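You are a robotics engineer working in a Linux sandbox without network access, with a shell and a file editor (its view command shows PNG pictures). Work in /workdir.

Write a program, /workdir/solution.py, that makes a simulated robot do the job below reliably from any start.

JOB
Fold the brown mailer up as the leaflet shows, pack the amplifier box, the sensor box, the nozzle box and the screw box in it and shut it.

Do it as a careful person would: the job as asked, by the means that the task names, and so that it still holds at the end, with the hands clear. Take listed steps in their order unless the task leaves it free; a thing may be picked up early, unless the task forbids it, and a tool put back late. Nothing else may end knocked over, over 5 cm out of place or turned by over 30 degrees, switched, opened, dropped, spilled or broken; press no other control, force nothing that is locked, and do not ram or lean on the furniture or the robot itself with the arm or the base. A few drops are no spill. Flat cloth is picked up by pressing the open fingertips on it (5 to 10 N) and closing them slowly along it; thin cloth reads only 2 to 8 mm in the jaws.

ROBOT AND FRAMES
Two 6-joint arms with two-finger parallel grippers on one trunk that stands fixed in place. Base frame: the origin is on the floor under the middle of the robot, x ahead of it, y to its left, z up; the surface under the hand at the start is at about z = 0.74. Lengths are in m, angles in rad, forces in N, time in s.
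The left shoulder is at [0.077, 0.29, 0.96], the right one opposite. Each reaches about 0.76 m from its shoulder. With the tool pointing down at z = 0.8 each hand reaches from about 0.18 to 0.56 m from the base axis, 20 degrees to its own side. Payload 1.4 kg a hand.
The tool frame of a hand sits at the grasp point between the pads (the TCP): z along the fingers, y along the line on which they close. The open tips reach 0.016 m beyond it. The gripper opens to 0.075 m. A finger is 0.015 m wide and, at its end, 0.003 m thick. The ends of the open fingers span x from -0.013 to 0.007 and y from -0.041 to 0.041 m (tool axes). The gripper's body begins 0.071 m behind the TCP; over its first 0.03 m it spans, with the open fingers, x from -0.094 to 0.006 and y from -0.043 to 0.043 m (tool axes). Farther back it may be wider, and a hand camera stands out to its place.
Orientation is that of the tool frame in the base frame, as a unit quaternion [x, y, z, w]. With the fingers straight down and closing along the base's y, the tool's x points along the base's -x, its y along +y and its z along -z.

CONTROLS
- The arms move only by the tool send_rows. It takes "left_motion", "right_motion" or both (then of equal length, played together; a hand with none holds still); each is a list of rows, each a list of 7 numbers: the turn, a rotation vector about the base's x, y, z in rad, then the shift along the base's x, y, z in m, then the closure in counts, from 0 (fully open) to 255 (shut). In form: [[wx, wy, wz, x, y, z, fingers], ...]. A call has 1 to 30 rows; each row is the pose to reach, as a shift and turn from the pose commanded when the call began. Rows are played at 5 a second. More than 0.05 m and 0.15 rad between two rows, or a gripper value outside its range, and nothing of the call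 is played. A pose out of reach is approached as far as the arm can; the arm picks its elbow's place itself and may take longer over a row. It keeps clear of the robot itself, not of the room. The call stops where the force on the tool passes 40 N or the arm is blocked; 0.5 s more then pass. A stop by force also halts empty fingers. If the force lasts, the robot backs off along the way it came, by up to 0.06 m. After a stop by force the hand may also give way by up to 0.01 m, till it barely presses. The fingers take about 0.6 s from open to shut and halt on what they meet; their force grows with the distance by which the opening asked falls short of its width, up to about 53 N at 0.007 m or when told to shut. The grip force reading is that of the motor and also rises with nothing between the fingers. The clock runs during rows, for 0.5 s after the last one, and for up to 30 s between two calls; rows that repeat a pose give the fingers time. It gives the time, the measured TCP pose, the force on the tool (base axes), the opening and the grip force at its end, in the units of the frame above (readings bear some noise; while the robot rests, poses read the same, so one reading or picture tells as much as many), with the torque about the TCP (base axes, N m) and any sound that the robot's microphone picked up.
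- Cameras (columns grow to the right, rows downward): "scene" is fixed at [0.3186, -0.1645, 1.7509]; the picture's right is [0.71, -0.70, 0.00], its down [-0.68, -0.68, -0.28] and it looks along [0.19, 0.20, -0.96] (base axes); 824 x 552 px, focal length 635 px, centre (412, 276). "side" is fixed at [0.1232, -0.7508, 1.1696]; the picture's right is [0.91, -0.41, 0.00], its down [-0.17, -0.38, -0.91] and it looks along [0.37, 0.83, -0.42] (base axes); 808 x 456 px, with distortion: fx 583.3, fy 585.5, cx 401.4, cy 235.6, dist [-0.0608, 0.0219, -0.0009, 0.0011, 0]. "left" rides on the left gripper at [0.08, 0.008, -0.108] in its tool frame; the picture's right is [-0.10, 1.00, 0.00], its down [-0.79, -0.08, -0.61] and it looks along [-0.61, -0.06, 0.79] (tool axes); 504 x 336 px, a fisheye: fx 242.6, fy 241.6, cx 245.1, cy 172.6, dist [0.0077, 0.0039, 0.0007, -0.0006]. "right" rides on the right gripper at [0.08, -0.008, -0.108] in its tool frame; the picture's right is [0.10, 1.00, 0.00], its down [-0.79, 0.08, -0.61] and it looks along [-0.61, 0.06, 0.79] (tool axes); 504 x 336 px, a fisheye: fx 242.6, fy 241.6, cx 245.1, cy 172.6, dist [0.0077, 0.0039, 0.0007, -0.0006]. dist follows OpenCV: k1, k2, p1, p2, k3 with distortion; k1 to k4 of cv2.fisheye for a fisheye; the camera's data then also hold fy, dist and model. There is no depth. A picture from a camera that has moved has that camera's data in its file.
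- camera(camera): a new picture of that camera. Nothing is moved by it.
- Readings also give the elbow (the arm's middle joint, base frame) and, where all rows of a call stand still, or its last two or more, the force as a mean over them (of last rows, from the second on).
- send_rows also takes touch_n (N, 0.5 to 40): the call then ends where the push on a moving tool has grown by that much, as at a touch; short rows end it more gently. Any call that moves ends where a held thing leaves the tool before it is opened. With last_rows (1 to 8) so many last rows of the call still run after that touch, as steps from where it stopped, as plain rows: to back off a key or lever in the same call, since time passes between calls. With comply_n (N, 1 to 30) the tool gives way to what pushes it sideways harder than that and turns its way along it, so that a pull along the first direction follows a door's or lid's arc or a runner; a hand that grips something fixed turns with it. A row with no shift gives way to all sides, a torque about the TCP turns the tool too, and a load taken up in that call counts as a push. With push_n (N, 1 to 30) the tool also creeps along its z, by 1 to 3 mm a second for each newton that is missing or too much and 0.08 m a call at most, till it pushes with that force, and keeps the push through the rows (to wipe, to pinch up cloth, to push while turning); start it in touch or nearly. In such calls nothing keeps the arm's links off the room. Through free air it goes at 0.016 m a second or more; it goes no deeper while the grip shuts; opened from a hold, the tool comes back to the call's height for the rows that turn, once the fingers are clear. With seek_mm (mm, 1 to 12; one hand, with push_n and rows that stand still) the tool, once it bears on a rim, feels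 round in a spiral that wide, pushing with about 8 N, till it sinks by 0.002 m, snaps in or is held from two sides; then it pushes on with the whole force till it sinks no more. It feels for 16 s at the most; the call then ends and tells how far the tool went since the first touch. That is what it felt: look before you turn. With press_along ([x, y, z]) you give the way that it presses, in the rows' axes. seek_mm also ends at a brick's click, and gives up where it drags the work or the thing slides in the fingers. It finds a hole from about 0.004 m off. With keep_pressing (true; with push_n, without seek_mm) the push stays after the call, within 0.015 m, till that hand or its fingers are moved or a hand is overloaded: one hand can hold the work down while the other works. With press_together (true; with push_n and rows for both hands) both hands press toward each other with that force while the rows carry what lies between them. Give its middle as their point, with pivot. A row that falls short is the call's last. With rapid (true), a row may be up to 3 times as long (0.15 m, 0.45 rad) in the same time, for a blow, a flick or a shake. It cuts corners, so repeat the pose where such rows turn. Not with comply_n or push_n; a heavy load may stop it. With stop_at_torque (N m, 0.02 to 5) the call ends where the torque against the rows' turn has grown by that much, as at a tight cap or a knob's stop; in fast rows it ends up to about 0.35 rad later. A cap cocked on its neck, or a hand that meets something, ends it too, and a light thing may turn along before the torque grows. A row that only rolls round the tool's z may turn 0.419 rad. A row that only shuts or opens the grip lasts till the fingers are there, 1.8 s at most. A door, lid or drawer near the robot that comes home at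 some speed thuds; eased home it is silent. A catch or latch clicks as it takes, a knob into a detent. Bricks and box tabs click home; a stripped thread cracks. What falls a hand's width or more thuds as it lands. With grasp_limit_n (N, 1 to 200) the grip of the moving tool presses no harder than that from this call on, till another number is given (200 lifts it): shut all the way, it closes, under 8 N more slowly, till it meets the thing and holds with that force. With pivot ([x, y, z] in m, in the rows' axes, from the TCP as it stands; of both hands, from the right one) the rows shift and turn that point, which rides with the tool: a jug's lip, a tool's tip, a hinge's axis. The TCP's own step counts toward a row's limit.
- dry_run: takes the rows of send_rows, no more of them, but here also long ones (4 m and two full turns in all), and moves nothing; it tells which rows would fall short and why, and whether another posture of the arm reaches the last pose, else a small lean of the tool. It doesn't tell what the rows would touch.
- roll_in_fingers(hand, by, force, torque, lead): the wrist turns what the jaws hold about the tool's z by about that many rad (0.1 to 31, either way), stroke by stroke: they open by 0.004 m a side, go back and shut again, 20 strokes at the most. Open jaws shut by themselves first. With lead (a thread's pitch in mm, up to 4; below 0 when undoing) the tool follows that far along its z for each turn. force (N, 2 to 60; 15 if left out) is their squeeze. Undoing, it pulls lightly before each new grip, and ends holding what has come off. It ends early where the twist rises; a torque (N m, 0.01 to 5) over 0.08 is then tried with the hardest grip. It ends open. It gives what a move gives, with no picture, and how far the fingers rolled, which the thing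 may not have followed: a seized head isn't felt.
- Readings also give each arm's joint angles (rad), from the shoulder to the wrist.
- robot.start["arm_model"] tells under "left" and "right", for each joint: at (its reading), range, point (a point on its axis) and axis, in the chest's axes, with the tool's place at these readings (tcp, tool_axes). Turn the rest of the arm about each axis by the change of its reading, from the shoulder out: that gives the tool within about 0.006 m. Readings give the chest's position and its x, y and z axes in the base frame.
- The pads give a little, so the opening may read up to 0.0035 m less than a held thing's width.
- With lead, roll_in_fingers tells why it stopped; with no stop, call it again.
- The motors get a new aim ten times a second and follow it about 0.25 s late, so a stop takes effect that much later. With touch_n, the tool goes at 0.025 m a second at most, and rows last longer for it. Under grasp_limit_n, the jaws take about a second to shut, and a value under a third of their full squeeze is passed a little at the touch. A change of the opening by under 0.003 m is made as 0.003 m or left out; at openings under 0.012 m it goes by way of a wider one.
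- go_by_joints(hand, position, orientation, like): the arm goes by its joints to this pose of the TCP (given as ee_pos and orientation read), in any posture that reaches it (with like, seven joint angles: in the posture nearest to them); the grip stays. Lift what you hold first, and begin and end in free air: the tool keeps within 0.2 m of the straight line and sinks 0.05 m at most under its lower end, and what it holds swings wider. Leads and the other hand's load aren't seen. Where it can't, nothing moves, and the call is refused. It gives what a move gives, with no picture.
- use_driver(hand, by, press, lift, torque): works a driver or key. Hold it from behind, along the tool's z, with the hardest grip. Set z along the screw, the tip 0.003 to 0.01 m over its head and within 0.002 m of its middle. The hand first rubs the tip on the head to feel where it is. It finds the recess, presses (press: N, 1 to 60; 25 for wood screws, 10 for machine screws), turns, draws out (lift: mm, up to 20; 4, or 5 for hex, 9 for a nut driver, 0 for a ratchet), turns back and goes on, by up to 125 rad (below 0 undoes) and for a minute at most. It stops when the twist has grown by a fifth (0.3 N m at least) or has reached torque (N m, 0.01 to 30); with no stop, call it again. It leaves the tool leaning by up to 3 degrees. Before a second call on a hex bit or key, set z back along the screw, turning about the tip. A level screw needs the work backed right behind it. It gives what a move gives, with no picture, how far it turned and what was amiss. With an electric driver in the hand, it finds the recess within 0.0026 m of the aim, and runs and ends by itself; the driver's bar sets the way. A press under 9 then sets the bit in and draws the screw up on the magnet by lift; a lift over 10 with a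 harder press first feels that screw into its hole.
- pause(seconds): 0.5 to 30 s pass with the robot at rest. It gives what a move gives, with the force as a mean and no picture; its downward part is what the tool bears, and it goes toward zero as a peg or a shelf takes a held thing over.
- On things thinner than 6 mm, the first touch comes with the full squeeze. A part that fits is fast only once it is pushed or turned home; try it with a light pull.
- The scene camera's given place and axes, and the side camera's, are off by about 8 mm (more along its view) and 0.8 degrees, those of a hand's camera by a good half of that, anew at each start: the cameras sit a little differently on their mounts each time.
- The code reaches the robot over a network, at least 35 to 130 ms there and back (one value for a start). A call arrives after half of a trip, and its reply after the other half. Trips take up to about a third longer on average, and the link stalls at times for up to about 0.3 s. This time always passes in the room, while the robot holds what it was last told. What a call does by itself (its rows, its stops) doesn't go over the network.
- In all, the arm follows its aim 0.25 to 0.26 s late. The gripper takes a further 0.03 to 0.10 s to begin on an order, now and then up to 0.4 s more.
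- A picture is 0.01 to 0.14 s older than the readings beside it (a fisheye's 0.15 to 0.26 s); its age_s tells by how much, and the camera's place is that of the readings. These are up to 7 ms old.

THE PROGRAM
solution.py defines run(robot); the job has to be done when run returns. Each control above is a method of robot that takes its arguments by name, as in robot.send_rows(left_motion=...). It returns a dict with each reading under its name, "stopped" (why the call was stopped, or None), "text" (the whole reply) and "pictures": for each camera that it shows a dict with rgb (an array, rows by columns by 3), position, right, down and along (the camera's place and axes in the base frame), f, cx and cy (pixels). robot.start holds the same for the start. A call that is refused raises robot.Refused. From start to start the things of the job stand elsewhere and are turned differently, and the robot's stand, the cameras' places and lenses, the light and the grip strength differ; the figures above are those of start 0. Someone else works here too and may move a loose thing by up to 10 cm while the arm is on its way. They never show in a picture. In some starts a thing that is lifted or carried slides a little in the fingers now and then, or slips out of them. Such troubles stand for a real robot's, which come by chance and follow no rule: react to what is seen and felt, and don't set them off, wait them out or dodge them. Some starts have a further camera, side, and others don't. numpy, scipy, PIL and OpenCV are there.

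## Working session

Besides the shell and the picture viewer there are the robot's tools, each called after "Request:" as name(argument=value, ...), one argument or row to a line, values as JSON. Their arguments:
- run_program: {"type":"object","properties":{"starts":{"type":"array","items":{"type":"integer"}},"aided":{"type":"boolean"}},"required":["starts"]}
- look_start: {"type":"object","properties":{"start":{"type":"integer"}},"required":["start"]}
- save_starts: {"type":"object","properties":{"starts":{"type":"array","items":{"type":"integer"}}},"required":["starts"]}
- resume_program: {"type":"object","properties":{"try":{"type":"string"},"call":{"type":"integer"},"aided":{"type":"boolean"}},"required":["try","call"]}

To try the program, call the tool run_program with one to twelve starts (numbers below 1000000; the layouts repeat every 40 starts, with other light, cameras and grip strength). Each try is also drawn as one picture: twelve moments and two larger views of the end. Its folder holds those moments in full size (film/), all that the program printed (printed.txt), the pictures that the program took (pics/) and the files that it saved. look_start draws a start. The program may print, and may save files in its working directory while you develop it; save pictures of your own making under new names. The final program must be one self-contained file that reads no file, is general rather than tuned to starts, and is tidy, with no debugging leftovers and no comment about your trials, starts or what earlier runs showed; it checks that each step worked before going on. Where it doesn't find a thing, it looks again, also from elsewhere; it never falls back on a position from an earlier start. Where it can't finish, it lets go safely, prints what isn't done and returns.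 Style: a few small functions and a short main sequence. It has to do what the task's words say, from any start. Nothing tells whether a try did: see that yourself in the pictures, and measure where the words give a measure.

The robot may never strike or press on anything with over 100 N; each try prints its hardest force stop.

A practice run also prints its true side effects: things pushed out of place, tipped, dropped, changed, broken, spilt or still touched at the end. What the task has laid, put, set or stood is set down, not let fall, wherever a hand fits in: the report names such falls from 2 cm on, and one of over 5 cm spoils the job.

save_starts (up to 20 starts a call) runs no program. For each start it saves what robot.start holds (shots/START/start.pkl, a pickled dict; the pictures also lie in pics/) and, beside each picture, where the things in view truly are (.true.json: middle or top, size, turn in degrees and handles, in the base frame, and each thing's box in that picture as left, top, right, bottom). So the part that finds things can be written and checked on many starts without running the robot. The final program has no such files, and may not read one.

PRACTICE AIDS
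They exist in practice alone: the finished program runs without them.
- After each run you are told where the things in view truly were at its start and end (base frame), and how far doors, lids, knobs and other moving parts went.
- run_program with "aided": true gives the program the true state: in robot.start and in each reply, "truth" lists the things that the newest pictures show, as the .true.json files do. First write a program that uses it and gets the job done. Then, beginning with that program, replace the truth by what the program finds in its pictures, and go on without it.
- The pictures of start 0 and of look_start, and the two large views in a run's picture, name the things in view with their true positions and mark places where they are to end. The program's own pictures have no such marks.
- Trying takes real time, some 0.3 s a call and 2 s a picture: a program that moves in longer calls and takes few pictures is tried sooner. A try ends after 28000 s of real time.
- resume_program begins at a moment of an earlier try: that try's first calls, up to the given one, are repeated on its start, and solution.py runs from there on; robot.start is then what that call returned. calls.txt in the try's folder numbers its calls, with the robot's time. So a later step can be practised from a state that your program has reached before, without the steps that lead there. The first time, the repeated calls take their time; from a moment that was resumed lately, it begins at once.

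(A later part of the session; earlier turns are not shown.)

```bash
cd /workdir; ls; wc -l src/*
```

```text
cal.py
cal0.py
e1.py
ed.py
exp.py
geo.py
lg.py
lib.py
log8.pkl
mk.py
mont.py
pics
planviews.py
refit.py
runs
shots
side.py
sim.py
solution.py
src
st1.py
st2.py
st3.py
start0
study.pkl
t.py
t2.py
t3.py
t4.py
t5.py
t6.py
t7.py
tables.pkl
v
  101 src/a_math.py
  228 src/b_arm.py
  137 src/c_vision.py
  154 src/d_calib.py
  107 src/dev.py
   65 src/e_model.py
  191 src/f_look.py
  215 src/g_fold.py
  120 src/h_sides.py
  167 src/i_pack.py
  117 src/j_close.py
  163 src/k_main.py
 1765 total
```

```bash
cd /workdir; cat src/a_math.py src/b_arm.py
```

```text
"""Fold a roll-end mailer with two arms, pack four small boxes in it and shut it.

Poses are 4x4 matrices. A hand's pose is that of the point between its fingertips.
The mailer's frame lies under the middle of its floor: u toward the lid, v to the left, z up.
"""
import re
from contextlib import suppress
from functools import lru_cache, reduce
from itertools import islice, product

import cv2
import numpy as np
from scipy.ndimage import map_coordinates
from scipy.optimize import least_squares
from scipy.spatial.transform import Rotation

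TABLE = 0.74
CARD = 0.003
TIP = 0.016
MM = 0.001
OPEN, SHUT = 0.075, 0.0
SIDES = {"left": 1, "right": -1}


class Failed(Exception):
    """A step could not be done."""


# ---------------------------------------------------------------- geometry

def unit(v):
    return np.asarray(v, float) / np.linalg.norm(v)


def turn(w):
    return cv2.Rodrigues(np.asarray(w, float))[0]


def turn_of(R):
    return Rotation.from_matrix(R).as_rotvec()


def pose(R=np.eye(3), p=(0, 0, 0)):
    T = np.eye(4)
    T[:3, :3], T[:3, 3] = R, p
    return T


def inverse(T):
    return pose(T[:3, :3].T, -T[:3, :3].T @ T[:3, 3])


def apply(T, points):
    return np.asarray(points, float) @ T[:3, :3].T + T[:3, 3]


def shifted(T, by):
    return pose(T[:3, :3], T[:3, 3] + by)


def flat(x, y, yaw):
    """The pose of a thing that lies on the table."""
    return pose(turn([0, 0, yaw]), [x, y, TABLE])


def yaw_of(T):
    return np.arctan2(T[1, 0], T[0, 0])


def wrap(angle, period=2 * np.pi):
    return (angle + period / 2) % period - period / 2


def about(point, axis, angle):
    R = turn(unit(axis) * angle)
    return pose(R, point - R @ np.asarray(point, float))


def between(A, B, t):
    R = turn(t * turn_of(B[:3, :3] @ A[:3, :3].T)) @ A[:3, :3]
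    return pose(R, A[:3, 3] + t * (B[:3, 3] - A[:3, 3]))


def gap(A, B):
    """Distance and angle between two poses."""
    return np.linalg.norm(B[:3, 3] - A[:3, 3]), np.linalg.norm(turn_of(B[:3, :3] @ A[:3, :3].T))


def square(R):
    u, _, v = np.linalg.svd(np.asarray(R, float))
    return u @ v


def attitude(yaw=0, lean=0, toward=0):
    """Fingers down with the camera on the robot's side, turned by yaw, then leant so that
    they point toward the given bearing. All in degrees."""
    yaw, lean, toward = np.radians([yaw, lean, toward])
    down = np.diag([-1.0, 1, -1])
    return turn(lean * np.array([np.sin(toward), -np.cos(toward), 0])) @ turn([0, 0, yaw]) @ down


# ---------------------------------------------------------------- arms

JOINTS = [0, 1, 3, 4, 5, 6]
STIFFNESS = np.array([78.0, 75, 65, 11, 11, 10])
SLACK = np.zeros(3)
OUT_OF_REACH = "out of reach"
TO_TIP = pose(p=[0, 0, TIP])
FINGERTIPS, PALM = np.zeros(3), MM * np.array([6, 0, -87])
CUBE = np.array(list(product((-1, 1), repeat=3)))
HAND = [MM * np.array([(x, side * y, z) for x, y, z in corners for side in (1, -1)]) for corners in (
    [(-10, 45, 4), (10, 45, 4), (-105, 55, -65), (15, 55, -65), (-105, 55, -130), (15, 55, -130)],
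    [(0, 28, -105), (108, 28, -105), (0, 28, -165), (108, 28, -165)],
    [(x, 60, z) for x in (-125, 35) for z in (-120, -225)])]


class Arm:
    """One arm: its kinematics, what is known of its errors, and what it was last told."""

    def __init__(self, name, start):
        model, chest = start["arm_model"][name], np.array(start["chest position"])
        self.name, self.side = name, SIDES[name]
        self.home = np.array(model["at"])[JOINTS]
        self.limits = np.array(model["range"])[JOINTS]
        self.points = np.array(model["point"])[JOINTS] + chest
        self.axes = np.array([unit(model["axis"][j]) for j in JOINTS])
        self.tool = pose(square(np.transpose(model["tool_axes"])), model["tcp"] + chest) @ TO_TIP
        self.offset, self.base = np.zeros(6), np.eye(4)
        self.friction = np.radians([0.2, 0.78, 0.45, 0.4, 0.45, 0.35])
        self.mount = self.lens = None
        self.lost, self.lapsed, self.bearing = True, False, FINGERTIPS
        self.read(start)
        self.opening = self.width
        self.rebase()

    def read(self, reply):
        n = self.name
        self.reading = pose(Rotation.from_quat(reply[n + "_orientation"]).as_matrix(),
                            reply[n + "_ee_pos"]) @ TO_TIP
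        self.joints = self.invert(self.reading, np.array(reply[n + "_joint angles"])[JOINTS], -np.inf, np.inf)[0]
        self.width = reply[n + "_gripper_width"]
        self.force = np.array(reply.get(n + "_mean force", reply[n + "_force"]))

    def rebase(self):
        """Take the place where the arm is for the one it was told to go to."""
        self.aim, self.lead, self.push = self.reading, np.zeros(6), SLACK
        self.goal_joints = self.joints + self.offset
        self.goal = self.true_pose()

    def state(self):
        return self.goal, self.opening, self.push

    def chain(self, q):
        """The tips' pose, and each joint's axis and a point on it."""
        R, t, axes, points = np.eye(3), np.zeros(3), [], []
        for axis, point, angle in zip(self.axes, self.points, q - self.home):
            axes.append(R @ axis)
            points.append(R @ point + t)
            r = turn(axis * angle)
            t, R = t + R @ (point - r @ point), R @ r
        return pose(R, t) @ self.tool, np.array(axes), np.array(points)

    def forward(self, q):
        return self.base @ self.chain(q)[0]

    def true_pose(self):
        return self.forward(self.joints + self.offset)

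    def solids(self):
        """Convex bodies that hold the arm as it stands."""
        tips, _, points = self.chain(self.joints + self.offset)
        joints = points[1:5, None] + 0.045 * CUBE
        links = [np.r_[a, b] for a, b in zip(joints, joints[1:])]
        return [apply(self.base, solid) for solid in links + [apply(tips, part) for part in HAND]]

    def solve(self, T, q=None, margin=0.02):
        """Joint angles for a true pose, and by how much they miss it."""
        low, high = (self.limits + self.offset[:, None] + [margin, -margin]).T
        return self.invert(inverse(self.base) @ T, self.goal_joints if q is None else q, low, high)

    def invert(self, T, q, low, high):
        for _ in range(40):
            now, axes, points = self.chain(q)
            error = np.r_[T[:3, 3] - now[:3, 3], 0.1 * turn_of(T[:3, :3] @ now[:3, :3].T)]
            if np.linalg.norm(error) < 5e-5:
                break
            J = np.r_[np.cross(axes, now[:3, 3] - points).T, 0.1 * axes.T]
            for _ in range(2):
                step = J.T @ np.linalg.solve(J @ J.T + 2e-5 * np.eye(6), error)
                J = J * ~(((q <= low) & (step < 0)) | ((q >= high) & (step > 0)))
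            new = np.clip(q + step * min(1, 0.4 / (np.abs(step).max() + 1e-9)), low, high)
            if np.abs(new - q).max() < 1e-4:
                break
            q = new
        return q, np.linalg.norm(error)

    def order(self, q, push=SLACK):
        """The pose to command so that the soft joints come to q and the tips push as asked."""
        self.lead = np.clip(self.lead + 3 * (q - self.goal_joints), -self.friction, self.friction)
        self.goal_joints, self.push = q, push
        tips, axes, points = self.chain(q)
        told = q - self.offset + self.lead + np.cross(axes, apply(tips, self.bearing) - points) @ push / STIFFNESS
        return self.chain(np.clip(told, *(self.limits + [0.004, -0.004]).T))[0]


def row_between(start, T, opening):
    shift = (T @ inverse(TO_TIP))[:3, 3] - (start @ inverse(TO_TIP))[:3, 3]
    counts = np.clip(255 * (1 - opening / OPEN), 0, 255)
    return [*map(float, turn_of(T[:3, :3] @ start[:3, :3].T)), *map(float, shift), float(counts)]


class Hands:
    """Moves both arms along paths of true poses."""

    def __init__(self, robot):
        self.robot = robot
        self.left, self.right = (Arm(name, robot.start) for name in SIDES)
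        self.both = self.left, self.right
        self.heard = ""

    def other(self, arm):
        return self.right if arm is self.left else self.left

    def take(self, reply):
        for arm in self.both:
            arm.read(reply)
        self.heard += reply["text"]
        return reply

    def pause(self, seconds=0.5):
        self.take(self.robot.pause(seconds=seconds))

    def picture(self, name):
        return self.robot.camera(camera=name)["pictures"][name]

    def jump(self, arm, T):
        """Go to a pose by the joints; this also makes the commanded pose known."""
        q, miss = arm.solve(T)
        q = q if miss < MM else min((q, miss), arm.solve(T, arm.home), key=lambda found: found[1])[0]
        aim = arm.order(q)
        tcp = aim @ inverse(TO_TIP)
        like = np.insert(q - arm.offset, 2, 0)
        reply = self.take(self.robot.go_by_joints(
            hand=arm.name, position=tcp[:3, 3].tolist(), like=like.tolist(),
            orientation=Rotation.from_matrix(tcp[:3, :3]).as_quat().tolist()))
        arm.aim, arm.goal, arm.lost = aim, T, False
        return reply

    def travel(self, paths, speed=0.2, **options):
        """Move briskly through free air, by the joints where the straight way is barred.
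        An arm whose commanded pose was lost at a stop gets it anew."""
        ends = {arm: reduce(waypoint, path, arm.state()) for arm, path in paths.items()}
        stopped = self.move(paths, speed=speed, spin=0.7, **options)
        if stopped not in (None, OUT_OF_REACH):
            return stopped
        for arm, (T, _, _) in ends.items():
            if arm.lost or stopped:
                self.jump(arm, T)
        return stopped and self.move({arm: [end] for arm, end in ends.items()}, **options)

    def move(self, paths, speed=0.12, spin=0.55, **options):
        """paths maps arms to lists of waypoints. A waypoint is a pose, an opening, a push, or a
        tuple of such; what it leaves out stays. The arms pass their waypoints together.
        Returns why they were stopped, if they were."""
        steps = {arm: [] for arm in paths}
        last = {arm: arm.state() for arm in paths}
        for i in range(max(map(len, paths.values()))):
            ahead, count = {}, 1
            for arm, path in paths.items():
                ahead[arm] = waypoint(last[arm], path[i]) if i < len(path) else last[arm]
                (A, a, f), (B, b, g) = last[arm], ahead[arm]
                distance, angle = gap(A, B)
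                count = max(count, 5 * distance / speed, 5 * angle / spin, abs(b - a) / 0.02,
                            np.linalg.norm(g - f) / 4)
            count = int(np.ceil(count - 1e-6))
            for arm in paths:
                (A, a, f), (B, b, g) = last[arm], ahead[arm]
                steps[arm] += [(between(A, B, t), a + (b - a) * t, f + (g - f) * t)
                               for t in np.arange(1, count + 1) / count]
            last = ahead
        return self.play(steps, **options)

    def play(self, steps, carrying=False, **options):
        """Send the steps as rows. An idle arm that lost its push at a stop gets it back."""
        rows = [{arm: (arm.order(arm.solve(T)[0], push), opening) for arm, (T, opening, push) in zip(steps, step)}
                for step in zip(*steps.values())]
        for arm in steps:
            arm.goal, arm.lapsed = steps[arm][-1][0], False
        while rows:
            held = {arm: (arm.order(arm.goal_joints, arm.push), arm.opening) for arm in self.both if arm.lapsed}
            rows = [held | row for row in rows]
            rows = short_rows([{arm: (arm.aim, arm.opening) for arm in rows[0]}] + rows)
            batch = rows[:30]
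            reply = self.take(self.robot.send_rows(**options, **{
                arm.name + "_motion": [row_between(arm.aim, *row[arm]) for row in batch] for arm in batch[0]}))
            stopped = reply["stopped"] or (OUT_OF_REACH if OUT_OF_REACH in reply["text"] else None)
            row = re.search(r"row (\d+)", reply["stopped"] or reply["text"].partition(OUT_OF_REACH)[2])
            done = min(int(row[1]), len(batch)) if row else len(batch)
            for arm, (aim, opening) in batch[done - 1].items():
                arm.aim, arm.opening, arm.lapsed = aim, opening, False
            for arm in self.both:
                if reply["stopped"] or f"{arm.name} hand {OUT_OF_REACH}" in reply["text"]:
                    arm.aim, arm.lost, arm.lapsed = arm.reading, True, arm not in steps and arm.push.any()
            if stopped and (carrying or "left the tool" not in stopped):
                for arm in steps:
                    if arm.aim is arm.reading:
                        arm.rebase()
                return stopped
            rows = rows[done:] or rows[-1:] * bool(stopped)
        return None


def short_rows(rows):
    """The rows after the first, with more put in where the steps are too long."""
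    out = []
    for last, row in zip(rows, rows[1:]):
        parts = max(int(np.ceil(max(d / 0.042, a / 0.14, 1e-6))) for d, a in (gap(last[arm][0], row[arm][0]) for arm in row))
        out += [{arm: (between(last[arm][0], T, k / parts), opening) for arm, (T, opening) in row.items()}
                for k in range(1, parts + 1)]
    return out


def waypoint(last, item):
    state = list(last)
    for part in item if isinstance(item, tuple) else (item,):
        state[(1, 2, 0)[np.ndim(part)]] = part
    return tuple(state)
```

```bash
cd /workdir; cat src/c_vision.py src/d_calib.py src/e_model.py
```

```text
# ---------------------------------------------------------------- cameras

class View:
    """A picture with its camera's lens and pose."""

    def __init__(self, data, T=None):
        self.data, self.rgb = data, data["rgb"]
        self.given = pose(square(np.c_[data["right"], data["down"], data["along"]]), data["position"])
        self.T = self.given if T is None else T
        colour = self.rgb.astype(np.float32) + 8
        self.grey = cv2.GaussianBlur(colour.mean(2), (0, 0), 0.6)
        self.brown = cv2.GaussianBlur((colour[..., 0] - colour[..., 2]) / colour.sum(2), (0, 0), 0.7)

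    def project(self, points, T=None):
        x, y, z = np.moveaxis(apply(inverse(self.T if T is None else T), points), -1, 0)
        d = self.data
        if d.get("model") == "fisheye":
            r = np.hypot(x, y) + 1e-12
            angle = np.arctan2(r, z)
            scale = angle * np.polyval(np.r_[d["dist"][::-1], 1], angle ** 2) / r
            a, b = x * scale, y * scale
        else:
            a, b = x / np.maximum(z, 0.01), y / np.maximum(z, 0.01)
            if "dist" in d:
                k1, k2, p1, p2, k3 = d["dist"]
                r2 = np.minimum(a * a + b * b, 2)
                scale = np.polyval([k3, k2, k1, 1], r2)
                a, b = (a * scale + 2 * p1 * a * b + p2 * (r2 + 2 * a * a),
                        b * scale + p1 * (r2 + 2 * b * b) + 2 * p2 * a * b)
        return np.stack([d["cx"] + d["f"] * a, d["cy"] + d.get("fy", d["f"]) * b], -1)

    def inside(self, pixels, border=3):
        height, width = self.grey.shape
        return ((pixels > border) & (pixels < [width - border, height - border])).all(-1)

    def sample(self, image, pixels):
        return map_coordinates(image, [pixels[..., 1] - 0.5, pixels[..., 0] - 0.5], order=1, mode="nearest")

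    def plan(self, image, xs, ys, z=TABLE):
        """The picture as seen from straight above, on a level plane: rows are x, columns y."""
        x, y = np.meshgrid(xs, ys, indexing="ij")
        pixels = (self.project(np.stack([x, y, np.full_like(x, z)], -1)) - 0.5).astype(np.float32)
        return cv2.remap(image, pixels[..., 0], pixels[..., 1], cv2.INTER_LINEAR)


def nudge(T, x):
    return pose(turn(x[:3]) @ T[:3, :3], T[:3, 3] + x[3:])


# ---------------------------------------------------------------- the flat blank

HALF_OUTLINE = MM * np.array([
    (-101.5, 0), (-104, 6.5), (-111.7, 9.5), (-111.7, 90), (-110, 90), (-108, 116), (-94, 140.5),
    (-61, 140.5), (-57, 136), (-57, 91.5), (-55.3, 91.5), (-55.3, 152.5), (-51.5, 153),
    (-48.8, 214.5), (-37, 214.5), (-37, 217.5), (-21, 217.5), (-21, 214.5), (21, 214.5),
    (21, 217.5), (37, 217.5), (37, 214.5), (48.8, 214.5), (51.5, 153), (55.3, 152.5),
    (55.3, 91.5), (57, 91.5), (57, 136), (61, 140.5), (94, 140.5), (108, 116), (110, 90),
    (112, 90), (112, 83), (114.5, 83), (117, 94), (122, 104), (131, 114), (143, 123), (159, 132),
    (194, 132), (209.5, 84.5), (217, 83), (217, 78.5), (250, 78.5), (263.5, 73), (270, 58), (270, 0)])
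OUTLINE = np.r_[HALF_OUTLINE, HALF_OUTLINE[-2:0:-1] * [1, -1]]


def within(polygon, point):
    """How far a point lies inside a polygon; below zero outside."""
    return cv2.pointPolygonTest(np.float32(polygon / MM), tuple(map(float, point / MM)), True) * MM


def rim_points(polygon, step=0.004):
    """Points along a polygon's longer sides, with their outward normals."""
    found = []
    for a, b in zip(polygon, np.roll(polygon, -1, 0)):
        length, along = np.linalg.norm(b - a), unit(b - a)
        normal = np.array([-along[1], along[0]])
        if length > 0.012:
            found += [np.r_[a + along * t, normal] for t in np.arange(0.003, length - 0.002, step)]
    found = np.array([f for f in found if within(polygon, f[:2] + 0.006 * f[2:]) < -0.003])
    return found[:, :2], found[:, 2:]


RIM, RIM_NORMALS = rim_points(OUTLINE)


def rim_hits(view, camera, reach):
    """Where brown ends near the blank's outline, for a camera pose in the blank's frame."""
    facing = ((camera[:2, 3] - RIM) * RIM_NORMALS).sum(1) > 0
    points = np.c_[RIM, np.where(facing, 0.0005, CARD)]
    pixels = view.project(points, camera)
    out = np.c_[RIM_NORMALS, np.zeros(len(RIM))] * MM
    along = view.project(points + np.cross(out, [0, 0, 1]), camera) - pixels
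    normals = along[:, ::-1] * [1, -1] / np.linalg.norm(along, axis=1)[:, None]
    normals *= np.sign((normals * (view.project(points + out, camera) - pixels)).sum(1))[:, None]
    offsets = np.arange(-reach - 2, reach + 2.01, 0.25)
    line = pixels[:, None] + normals[:, None] * offsets[None, :, None]
    brown, grey = view.sample(view.brown, line), view.sample(view.grey, line)
    fall = (brown[:, :-16] - brown[:, 16:] > 0.07) & (grey[:, 16:] > 0.6 * grey[:, :-16])
    slope = (brown[:, 5:-11] - brown[:, 11:-5]) * fall
    good = (slope.max(1) > 0) & view.inside(pixels)
    hits = pixels + normals * offsets[slope.argmax(1) + 8][:, None]
    return points[good], hits[good], normals[good]


def fit_outline(view, camera, place, size, reaches):
    """Fit the numbers x so that the outline, seen from place(camera, x), lies on the picture's.
    Returns the camera's pose in the blank's frame and how many points agree."""
    for reach in reaches:
        points, hits, normals = rim_hits(view, camera, reach)
        if len(points) < 30:
            return camera, 0
        fit = least_squares(lambda x: ((view.project(points, place(camera, x)) - hits) * normals).sum(1),
                            np.zeros(size), loss="cauchy", f_scale=max(0.5, reach / 5), x_scale="jac")
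        camera = place(camera, fit.x)
    return camera, int((np.abs(fit.fun) < 1).sum())


def slide(camera, x):
    return pose(turn([0, 0, x[2]]), [x[0], x[1], 0]) @ camera


def find_blank(view):
    """The flat blank's pose in a picture from above, or None."""
    cell, half = 0.004, 72
    xs, ys = np.arange(-0.15, 1.0, cell), np.arange(-0.7, 0.7, cell)
    bright = view.grey > 0.45 * np.median(view.grey[view.grey > np.percentile(view.grey, 50)])
    brown = view.plan(np.clip((view.brown - 0.09) / 0.05, -1, 1).astype(np.float32) * bright, xs, ys)
    best = -np.inf, None
    for yaw in np.radians(np.arange(0, 360, 4)):
        shape = np.zeros((2 * half + 1,) * 2, np.float32)
        corners = OUTLINE @ turn([0, 0, yaw])[:2, :2].T / cell + half
        cv2.fillPoly(shape, [np.int32(np.round(corners[:, ::-1]))], 1)
        shape = 2 * shape - cv2.dilate(shape, np.ones((13, 13)))
        _, score, _, (j, i) = cv2.minMaxLoc(cv2.matchTemplate(brown, shape, cv2.TM_CCORR))
        if score > best[0]:
            best = score, flat(xs[i + half], ys[j + half], yaw)
    camera, agree = fit_outline(view, inverse(best[1]) @ view.T, slide, 3, (10, 6, 4))
    return view.T @ inverse(camera) if agree > 60 else None


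# ---------------------------------------------------------------- calibration

APEX = np.array([0.0045, 0.0025, 0.0])
ERROR_SIZES = np.repeat([0.008, 0.012, 0.045, 0.003, 0.014, 0.005, 0.001], [1, 2, 3, 3, 2, 3, 3])
# The hand's yaw, lean and its bearing, then its place from the blank's middle in mm.
LOOKS = [(75, 50, -90, 20, 260, 130), (60, 60, -90, -50, 240, 110), (85, 55, -60, -10, 180, 90),
         (70, 55, -60, -120, 60, 90), (50, 25, -30, -60, -80, 140), (55, 20, 0, 60, -60, 90),
         (75, 5, 90, 100, -60, 80), (-45, 20, 0, -110, -80, 140), (-90, 25, 0, 30, 120, 110),
         (-90, 25, -150, -10, 130, 100), (-45, 55, -90, 30, 110, 180), (-40, 20, -30, 80, 140, 90),
         (-30, 10, 60, 100, 190, 180), (-65, 50, -30, -80, 240, 170)]


def rest_pose(arm):
    return pose(attitude(), [0.24, 0.44 * arm.side, 0.95])


def park(hands, *arms):
    """Lift the hands and take them aside, out of the cameras' way."""
    arms = arms or hands.both
    hands.travel({arm: [shifted(arm.goal, [0, 0, max(0.0, 0.92 - arm.goal[2, 3])]), rest_pose(arm)]
                  for arm in arms})


def find_apex(views, guess):
    """The pixel of a fingertip's point, which stays dark in all of a hand's pictures."""
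    grey = np.median([v.grey for v in views], 0)
    column, row = np.int32(guess)
    patch = cv2.resize(grey[row - 16:row + 20, column - 16:column + 16], None, fx=8, fy=8,
                       interpolation=cv2.INTER_CUBIC)
    dark = patch < (np.percentile(patch, 4) + np.percentile(patch, 70)) / 2
    _, labels, stats, _ = cv2.connectedComponentsWithStats(np.uint8(dark))
    rows, columns = np.nonzero(labels == 1 + stats[1:, cv2.CC_STAT_AREA].argmax())
    top = rows < rows.min() + 12
    return np.array([column - 16 + (columns[top].mean() + 0.5) / 8, row - 16 + rows.min() / 8])


def fit_lens(views, nominal):
    """The hand camera's true pose on the hand, from where it sees the open fingertips."""
    tips = np.array([APEX * [1, s, 1] + [0, s * OPEN / 2, 0] for s in (-1, 1)])
    seen = np.array([find_apex(views, p) for p in views[0].project(tips, nominal)])
    fit = least_squares(lambda x: np.r_[(views[0].project(tips, nudge(nominal, x)) - seen).ravel() / 0.3,
                                        x[:3] / 0.004, x[3:] / 0.003], np.zeros(6))
    return nudge(nominal, fit.x)


def reach_margin(arm, T):
    """How far the nearest joint stays from its stop; below zero out of reach or too near the robot's stand."""
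    q, miss = arm.solve(T, arm.home)
    bulges = apply(T, MM * np.array([(98, 0, -150), (98, 0, -116), (-44, 0, -215), (-94, 0, -100)]))
    if miss > MM or ((bulges[:, 0] < 0.195) & (bulges[:, 2] < 0.92)).any():
        return -1.0
    return min(np.min(q - arm.offset - arm.limits[:, 0]), np.min(arm.limits[:, 1] - q + arm.offset))


def look_poses(arm, blank):
    """Varied poses from which the hand's camera sees the blank."""
    for yaw, lean, toward, dx, dy, height in LOOKS:
        place = np.array([min(blank[0, 3], 0.42), blank[1, 3], TABLE]) + MM * np.array([dx, dy * arm.side, height])
        poses = (pose(attitude(yaw * arm.side, lean, toward * arm.side), place + back * np.array([-0.5, arm.side, 0]))
                 for back in np.arange(0, 0.13, 0.02))
        yield from islice((T for T in poses if reach_margin(arm, T) > 0.08), 1)


def survey(hands, arm, blank):
    """Look at the blank from many postures, and learn the joints' friction and the camera's place.
    Returns the joint readings and the view for each posture."""
    shots, lags = [], []
    friction, arm.friction = arm.friction, np.zeros(6)
    for T in look_poses(arm, blank):
        with suppress(hands.robot.Refused):
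            hands.jump(arm, T)
            hands.pause()
            shots.append((arm.joints, View(hands.picture(arm.name))))
            lags.append(arm.goal_joints - arm.offset - arm.joints)
            nominal = inverse(arm.reading) @ shots[-1][1].given
    if len(shots) < 4:
        raise Failed(f"the {arm.name} hand cannot look at the mailer")
    arm.friction = 0.9 * (friction + 2 * np.median(np.abs(lags), 0)) / 3
    arm.lens = arm.mount = fit_lens([view for _, view in shots], nominal)
    hands.jump(arm, rest_pose(arm))
    return shots


def sightings(arm, shots, blank):
    """The joint readings and the camera's pose in the blank's frame, for each view that shows it well."""
    found = []
    for joints, view in shots:
        camera = inverse(blank) @ arm.forward(joints + arm.offset) @ arm.lens
        camera, _ = fit_outline(view, camera, slide, 3, (30, 18))
        camera, agree = fit_outline(view, camera, nudge, 6, (14, 8, 4, 3, 2))
        if agree > 90:
            found.append((joints, camera))
    return found


def fit_arms(seen, blank):
    """Fit the blank's pose and both arms' errors to the sightings: the joints' offsets, a shift and
    a tilt of the shoulder, and the camera's seat. The shoulder makes up for most of the wrist's error."""
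    def errors(arm, e):
        tilt = turn([*e[9:11], 0])
        base = pose(tilt, arm.points[1] - tilt @ arm.points[1] + e[6:9] + [0.235 * e[3], 0, 0])
        return e[:6] + [0.45 * e[4], 0, 0, 0, 0, 0], base, pose(turn(e[11:14]), e[14:]) @ arm.mount

    def residuals(x):
        place = flat(*x[:3])
        out = [(x[:3] - start) / [0.012, 0.012, 0.014]]
        for arm, e in zip(seen, x[3:].reshape(2, -1)):
            offset, base, lens = errors(arm, e)
            out.append(e / ERROR_SIZES)
            for joints, camera in seen[arm]:
                hand, told = place @ camera @ inverse(lens), base @ arm.chain(joints + offset)[0]
                out += [(hand[:3, 3] - told[:3, 3]) / 0.0012, turn_of(hand[:3, :3] @ told[:3, :3].T) / 0.005]
        return np.concatenate(out)

    start = np.r_[blank[:2, 3], yaw_of(blank)]
    x = least_squares(residuals, np.r_[start, 0 * ERROR_SIZES, 0 * ERROR_SIZES], loss="soft_l1", f_scale=2).x
    for arm, e in zip(seen, x[3:].reshape(2, -1)):
        told = arm.goal_joints - arm.offset
        arm.offset, arm.base, arm.lens = errors(arm, e)
        arm.goal_joints = told + arm.offset
        arm.goal = arm.forward(arm.goal_joints)
    return flat(*x[:3])


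def see_blank(hands):
    """A view from the scene camera and the flat blank's pose in it."""
    for back in (0, 0.04, 0.08):
        for arm in hands.both:
            hands.jump(arm, shifted(rest_pose(arm), [-back, back * arm.side, 0]))
        scene = View(hands.picture("scene"))
        blank = find_blank(scene)
        if blank is not None:
            return scene, blank
    raise Failed("the flat mailer was not found")


def calibrate(hands):
    """Use the blank as a target to correct the arms and the scene camera.
    Returns the scene camera's view and the blank's pose."""
    _, blank = see_blank(hands)
    for _ in range(3):
        shots = {arm: survey(hands, arm, blank) for arm in hands.both}
        before, (scene, blank) = blank, see_blank(hands)
        if np.greater(gap(before, blank), [0.002, 0.01]).any():
            continue
        true_blank = blank
        for _ in range(3):
            seen = {arm: sightings(arm, shots[arm], true_blank) for arm in hands.both}
            true_blank = fit_arms(seen, blank)
        dbg_shots(hands, seen, shots, blank, true_blank)
        if min(map(len, seen.values())) >= 5:
            scene.T = true_blank @ fit_outline(scene, inverse(blank) @ scene.T, nudge, 6, (4, 3, 2))[0]
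            return scene, true_blank
    raise Failed("the flat mailer was not seen well enough")
# ---------------------------------------------------------------- the mailer's panels

def mirrored(half):
    return half + [(u, -v) for u, v in reversed(half)]


def panel_table():
    """Each panel's parent, a point of its crease, its outward direction and its outline, in mm."""
    panels = {
        "floor": (None, (0, 0), (1, 0), mirrored([(-54, 93.2), (54, 93.2)])),
        "front": ("floor", (-54, 0), (-1, 0), mirrored([(-101.5, 0.1), (-104, 6.5), (-111.7, 9.5), (-111.7, 90), (-54, 90)])),
        "back": ("floor", (54, 0), (1, 0), mirrored([(54, 90), (112, 90)])),
        "lid": ("back", (112, 0), (1, 0), mirrored([(112, 82), (217, 82)])),
        "flap": ("lid", (217, 0), (1, 0), mirrored([(217, 78.5), (250, 78.5), (263.5, 73), (270, 58)]))}
    ear = [(57, 90), (57, 136), (61, 140.5), (94, 140.5), (108, 116), (110, 90)]
    for name, parent, hinge, outline in (
            ("front ear", "front", 90, [(-u, v) for u, v in ear]),
            ("back ear", "back", 90, ear),
            ("wing", "lid", 82, [(114.5, 82), (117, 94), (122, 104), (131, 114), (143, 123), (159, 132),
                                 (194, 132), (209.5, 84.5), (209.5, 82)]),
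            ("outer", "floor", 93.2, [(-55.3, 93.2), (-55.3, 151.3), (55.3, 151.3), (55.3, 93.2)]),
            ("top", "outer", 151.3, [(-51.5, 151.3), (-51.5, 158.1), (51.5, 158.1), (51.5, 151.3)]),
            ("inner", "top", 158.1, [(-51.3, 158.1), (-48.8, 214.5), (48.8, 214.5), (51.3, 158.1)])):
        for side in (1, -1):
            panels[name, side] = (parent if parent in panels else (parent, side), (0, side * hinge), (0, side),
                                  [(u, side * v) for u, v in outline])
    return panels


PANELS = panel_table()
CORNERS = {name: MM * np.array([(u, v, z) for u, v in panel[3] for z in (0, 3)]) for name, panel in PANELS.items()}


@lru_cache(maxsize=1000)
def crease(name, degrees):
    _, point, (du, dv), _ = PANELS[name]
    return about(np.r_[point, 1.5] * MM, [dv, -du, 0], np.radians(degrees))


class Mailer:
    """Where the mailer lies and how far each crease is bent, in degrees."""

    def __init__(self, place, angles=None):
        self.place, self.angles = place, {name: 0.0 for name in PANELS} | (angles or {})

    def bent(self, angles):
        return Mailer(self.place, self.angles | angles)

    def frame(self, name):
        """What takes a panel's points from where they lie in the flat blank to where they are."""
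        parent = PANELS[name][0]
        return self.frame(parent) @ crease(name, self.angles[name]) if parent else self.place

    def solids(self):
        return [apply(self.frame(name), corners) for name, corners in CORNERS.items()]

    def point(self, name, u, v, z=0):
        return apply(self.frame(name), MM * np.array([u, v, z]))

    def outward(self, name):
        return self.frame(name)[:3, :2] @ PANELS[name][2]

    def normal(self, name):
        """The way a panel moves as it is folded."""
        return self.frame(name)[:3, 2]
```

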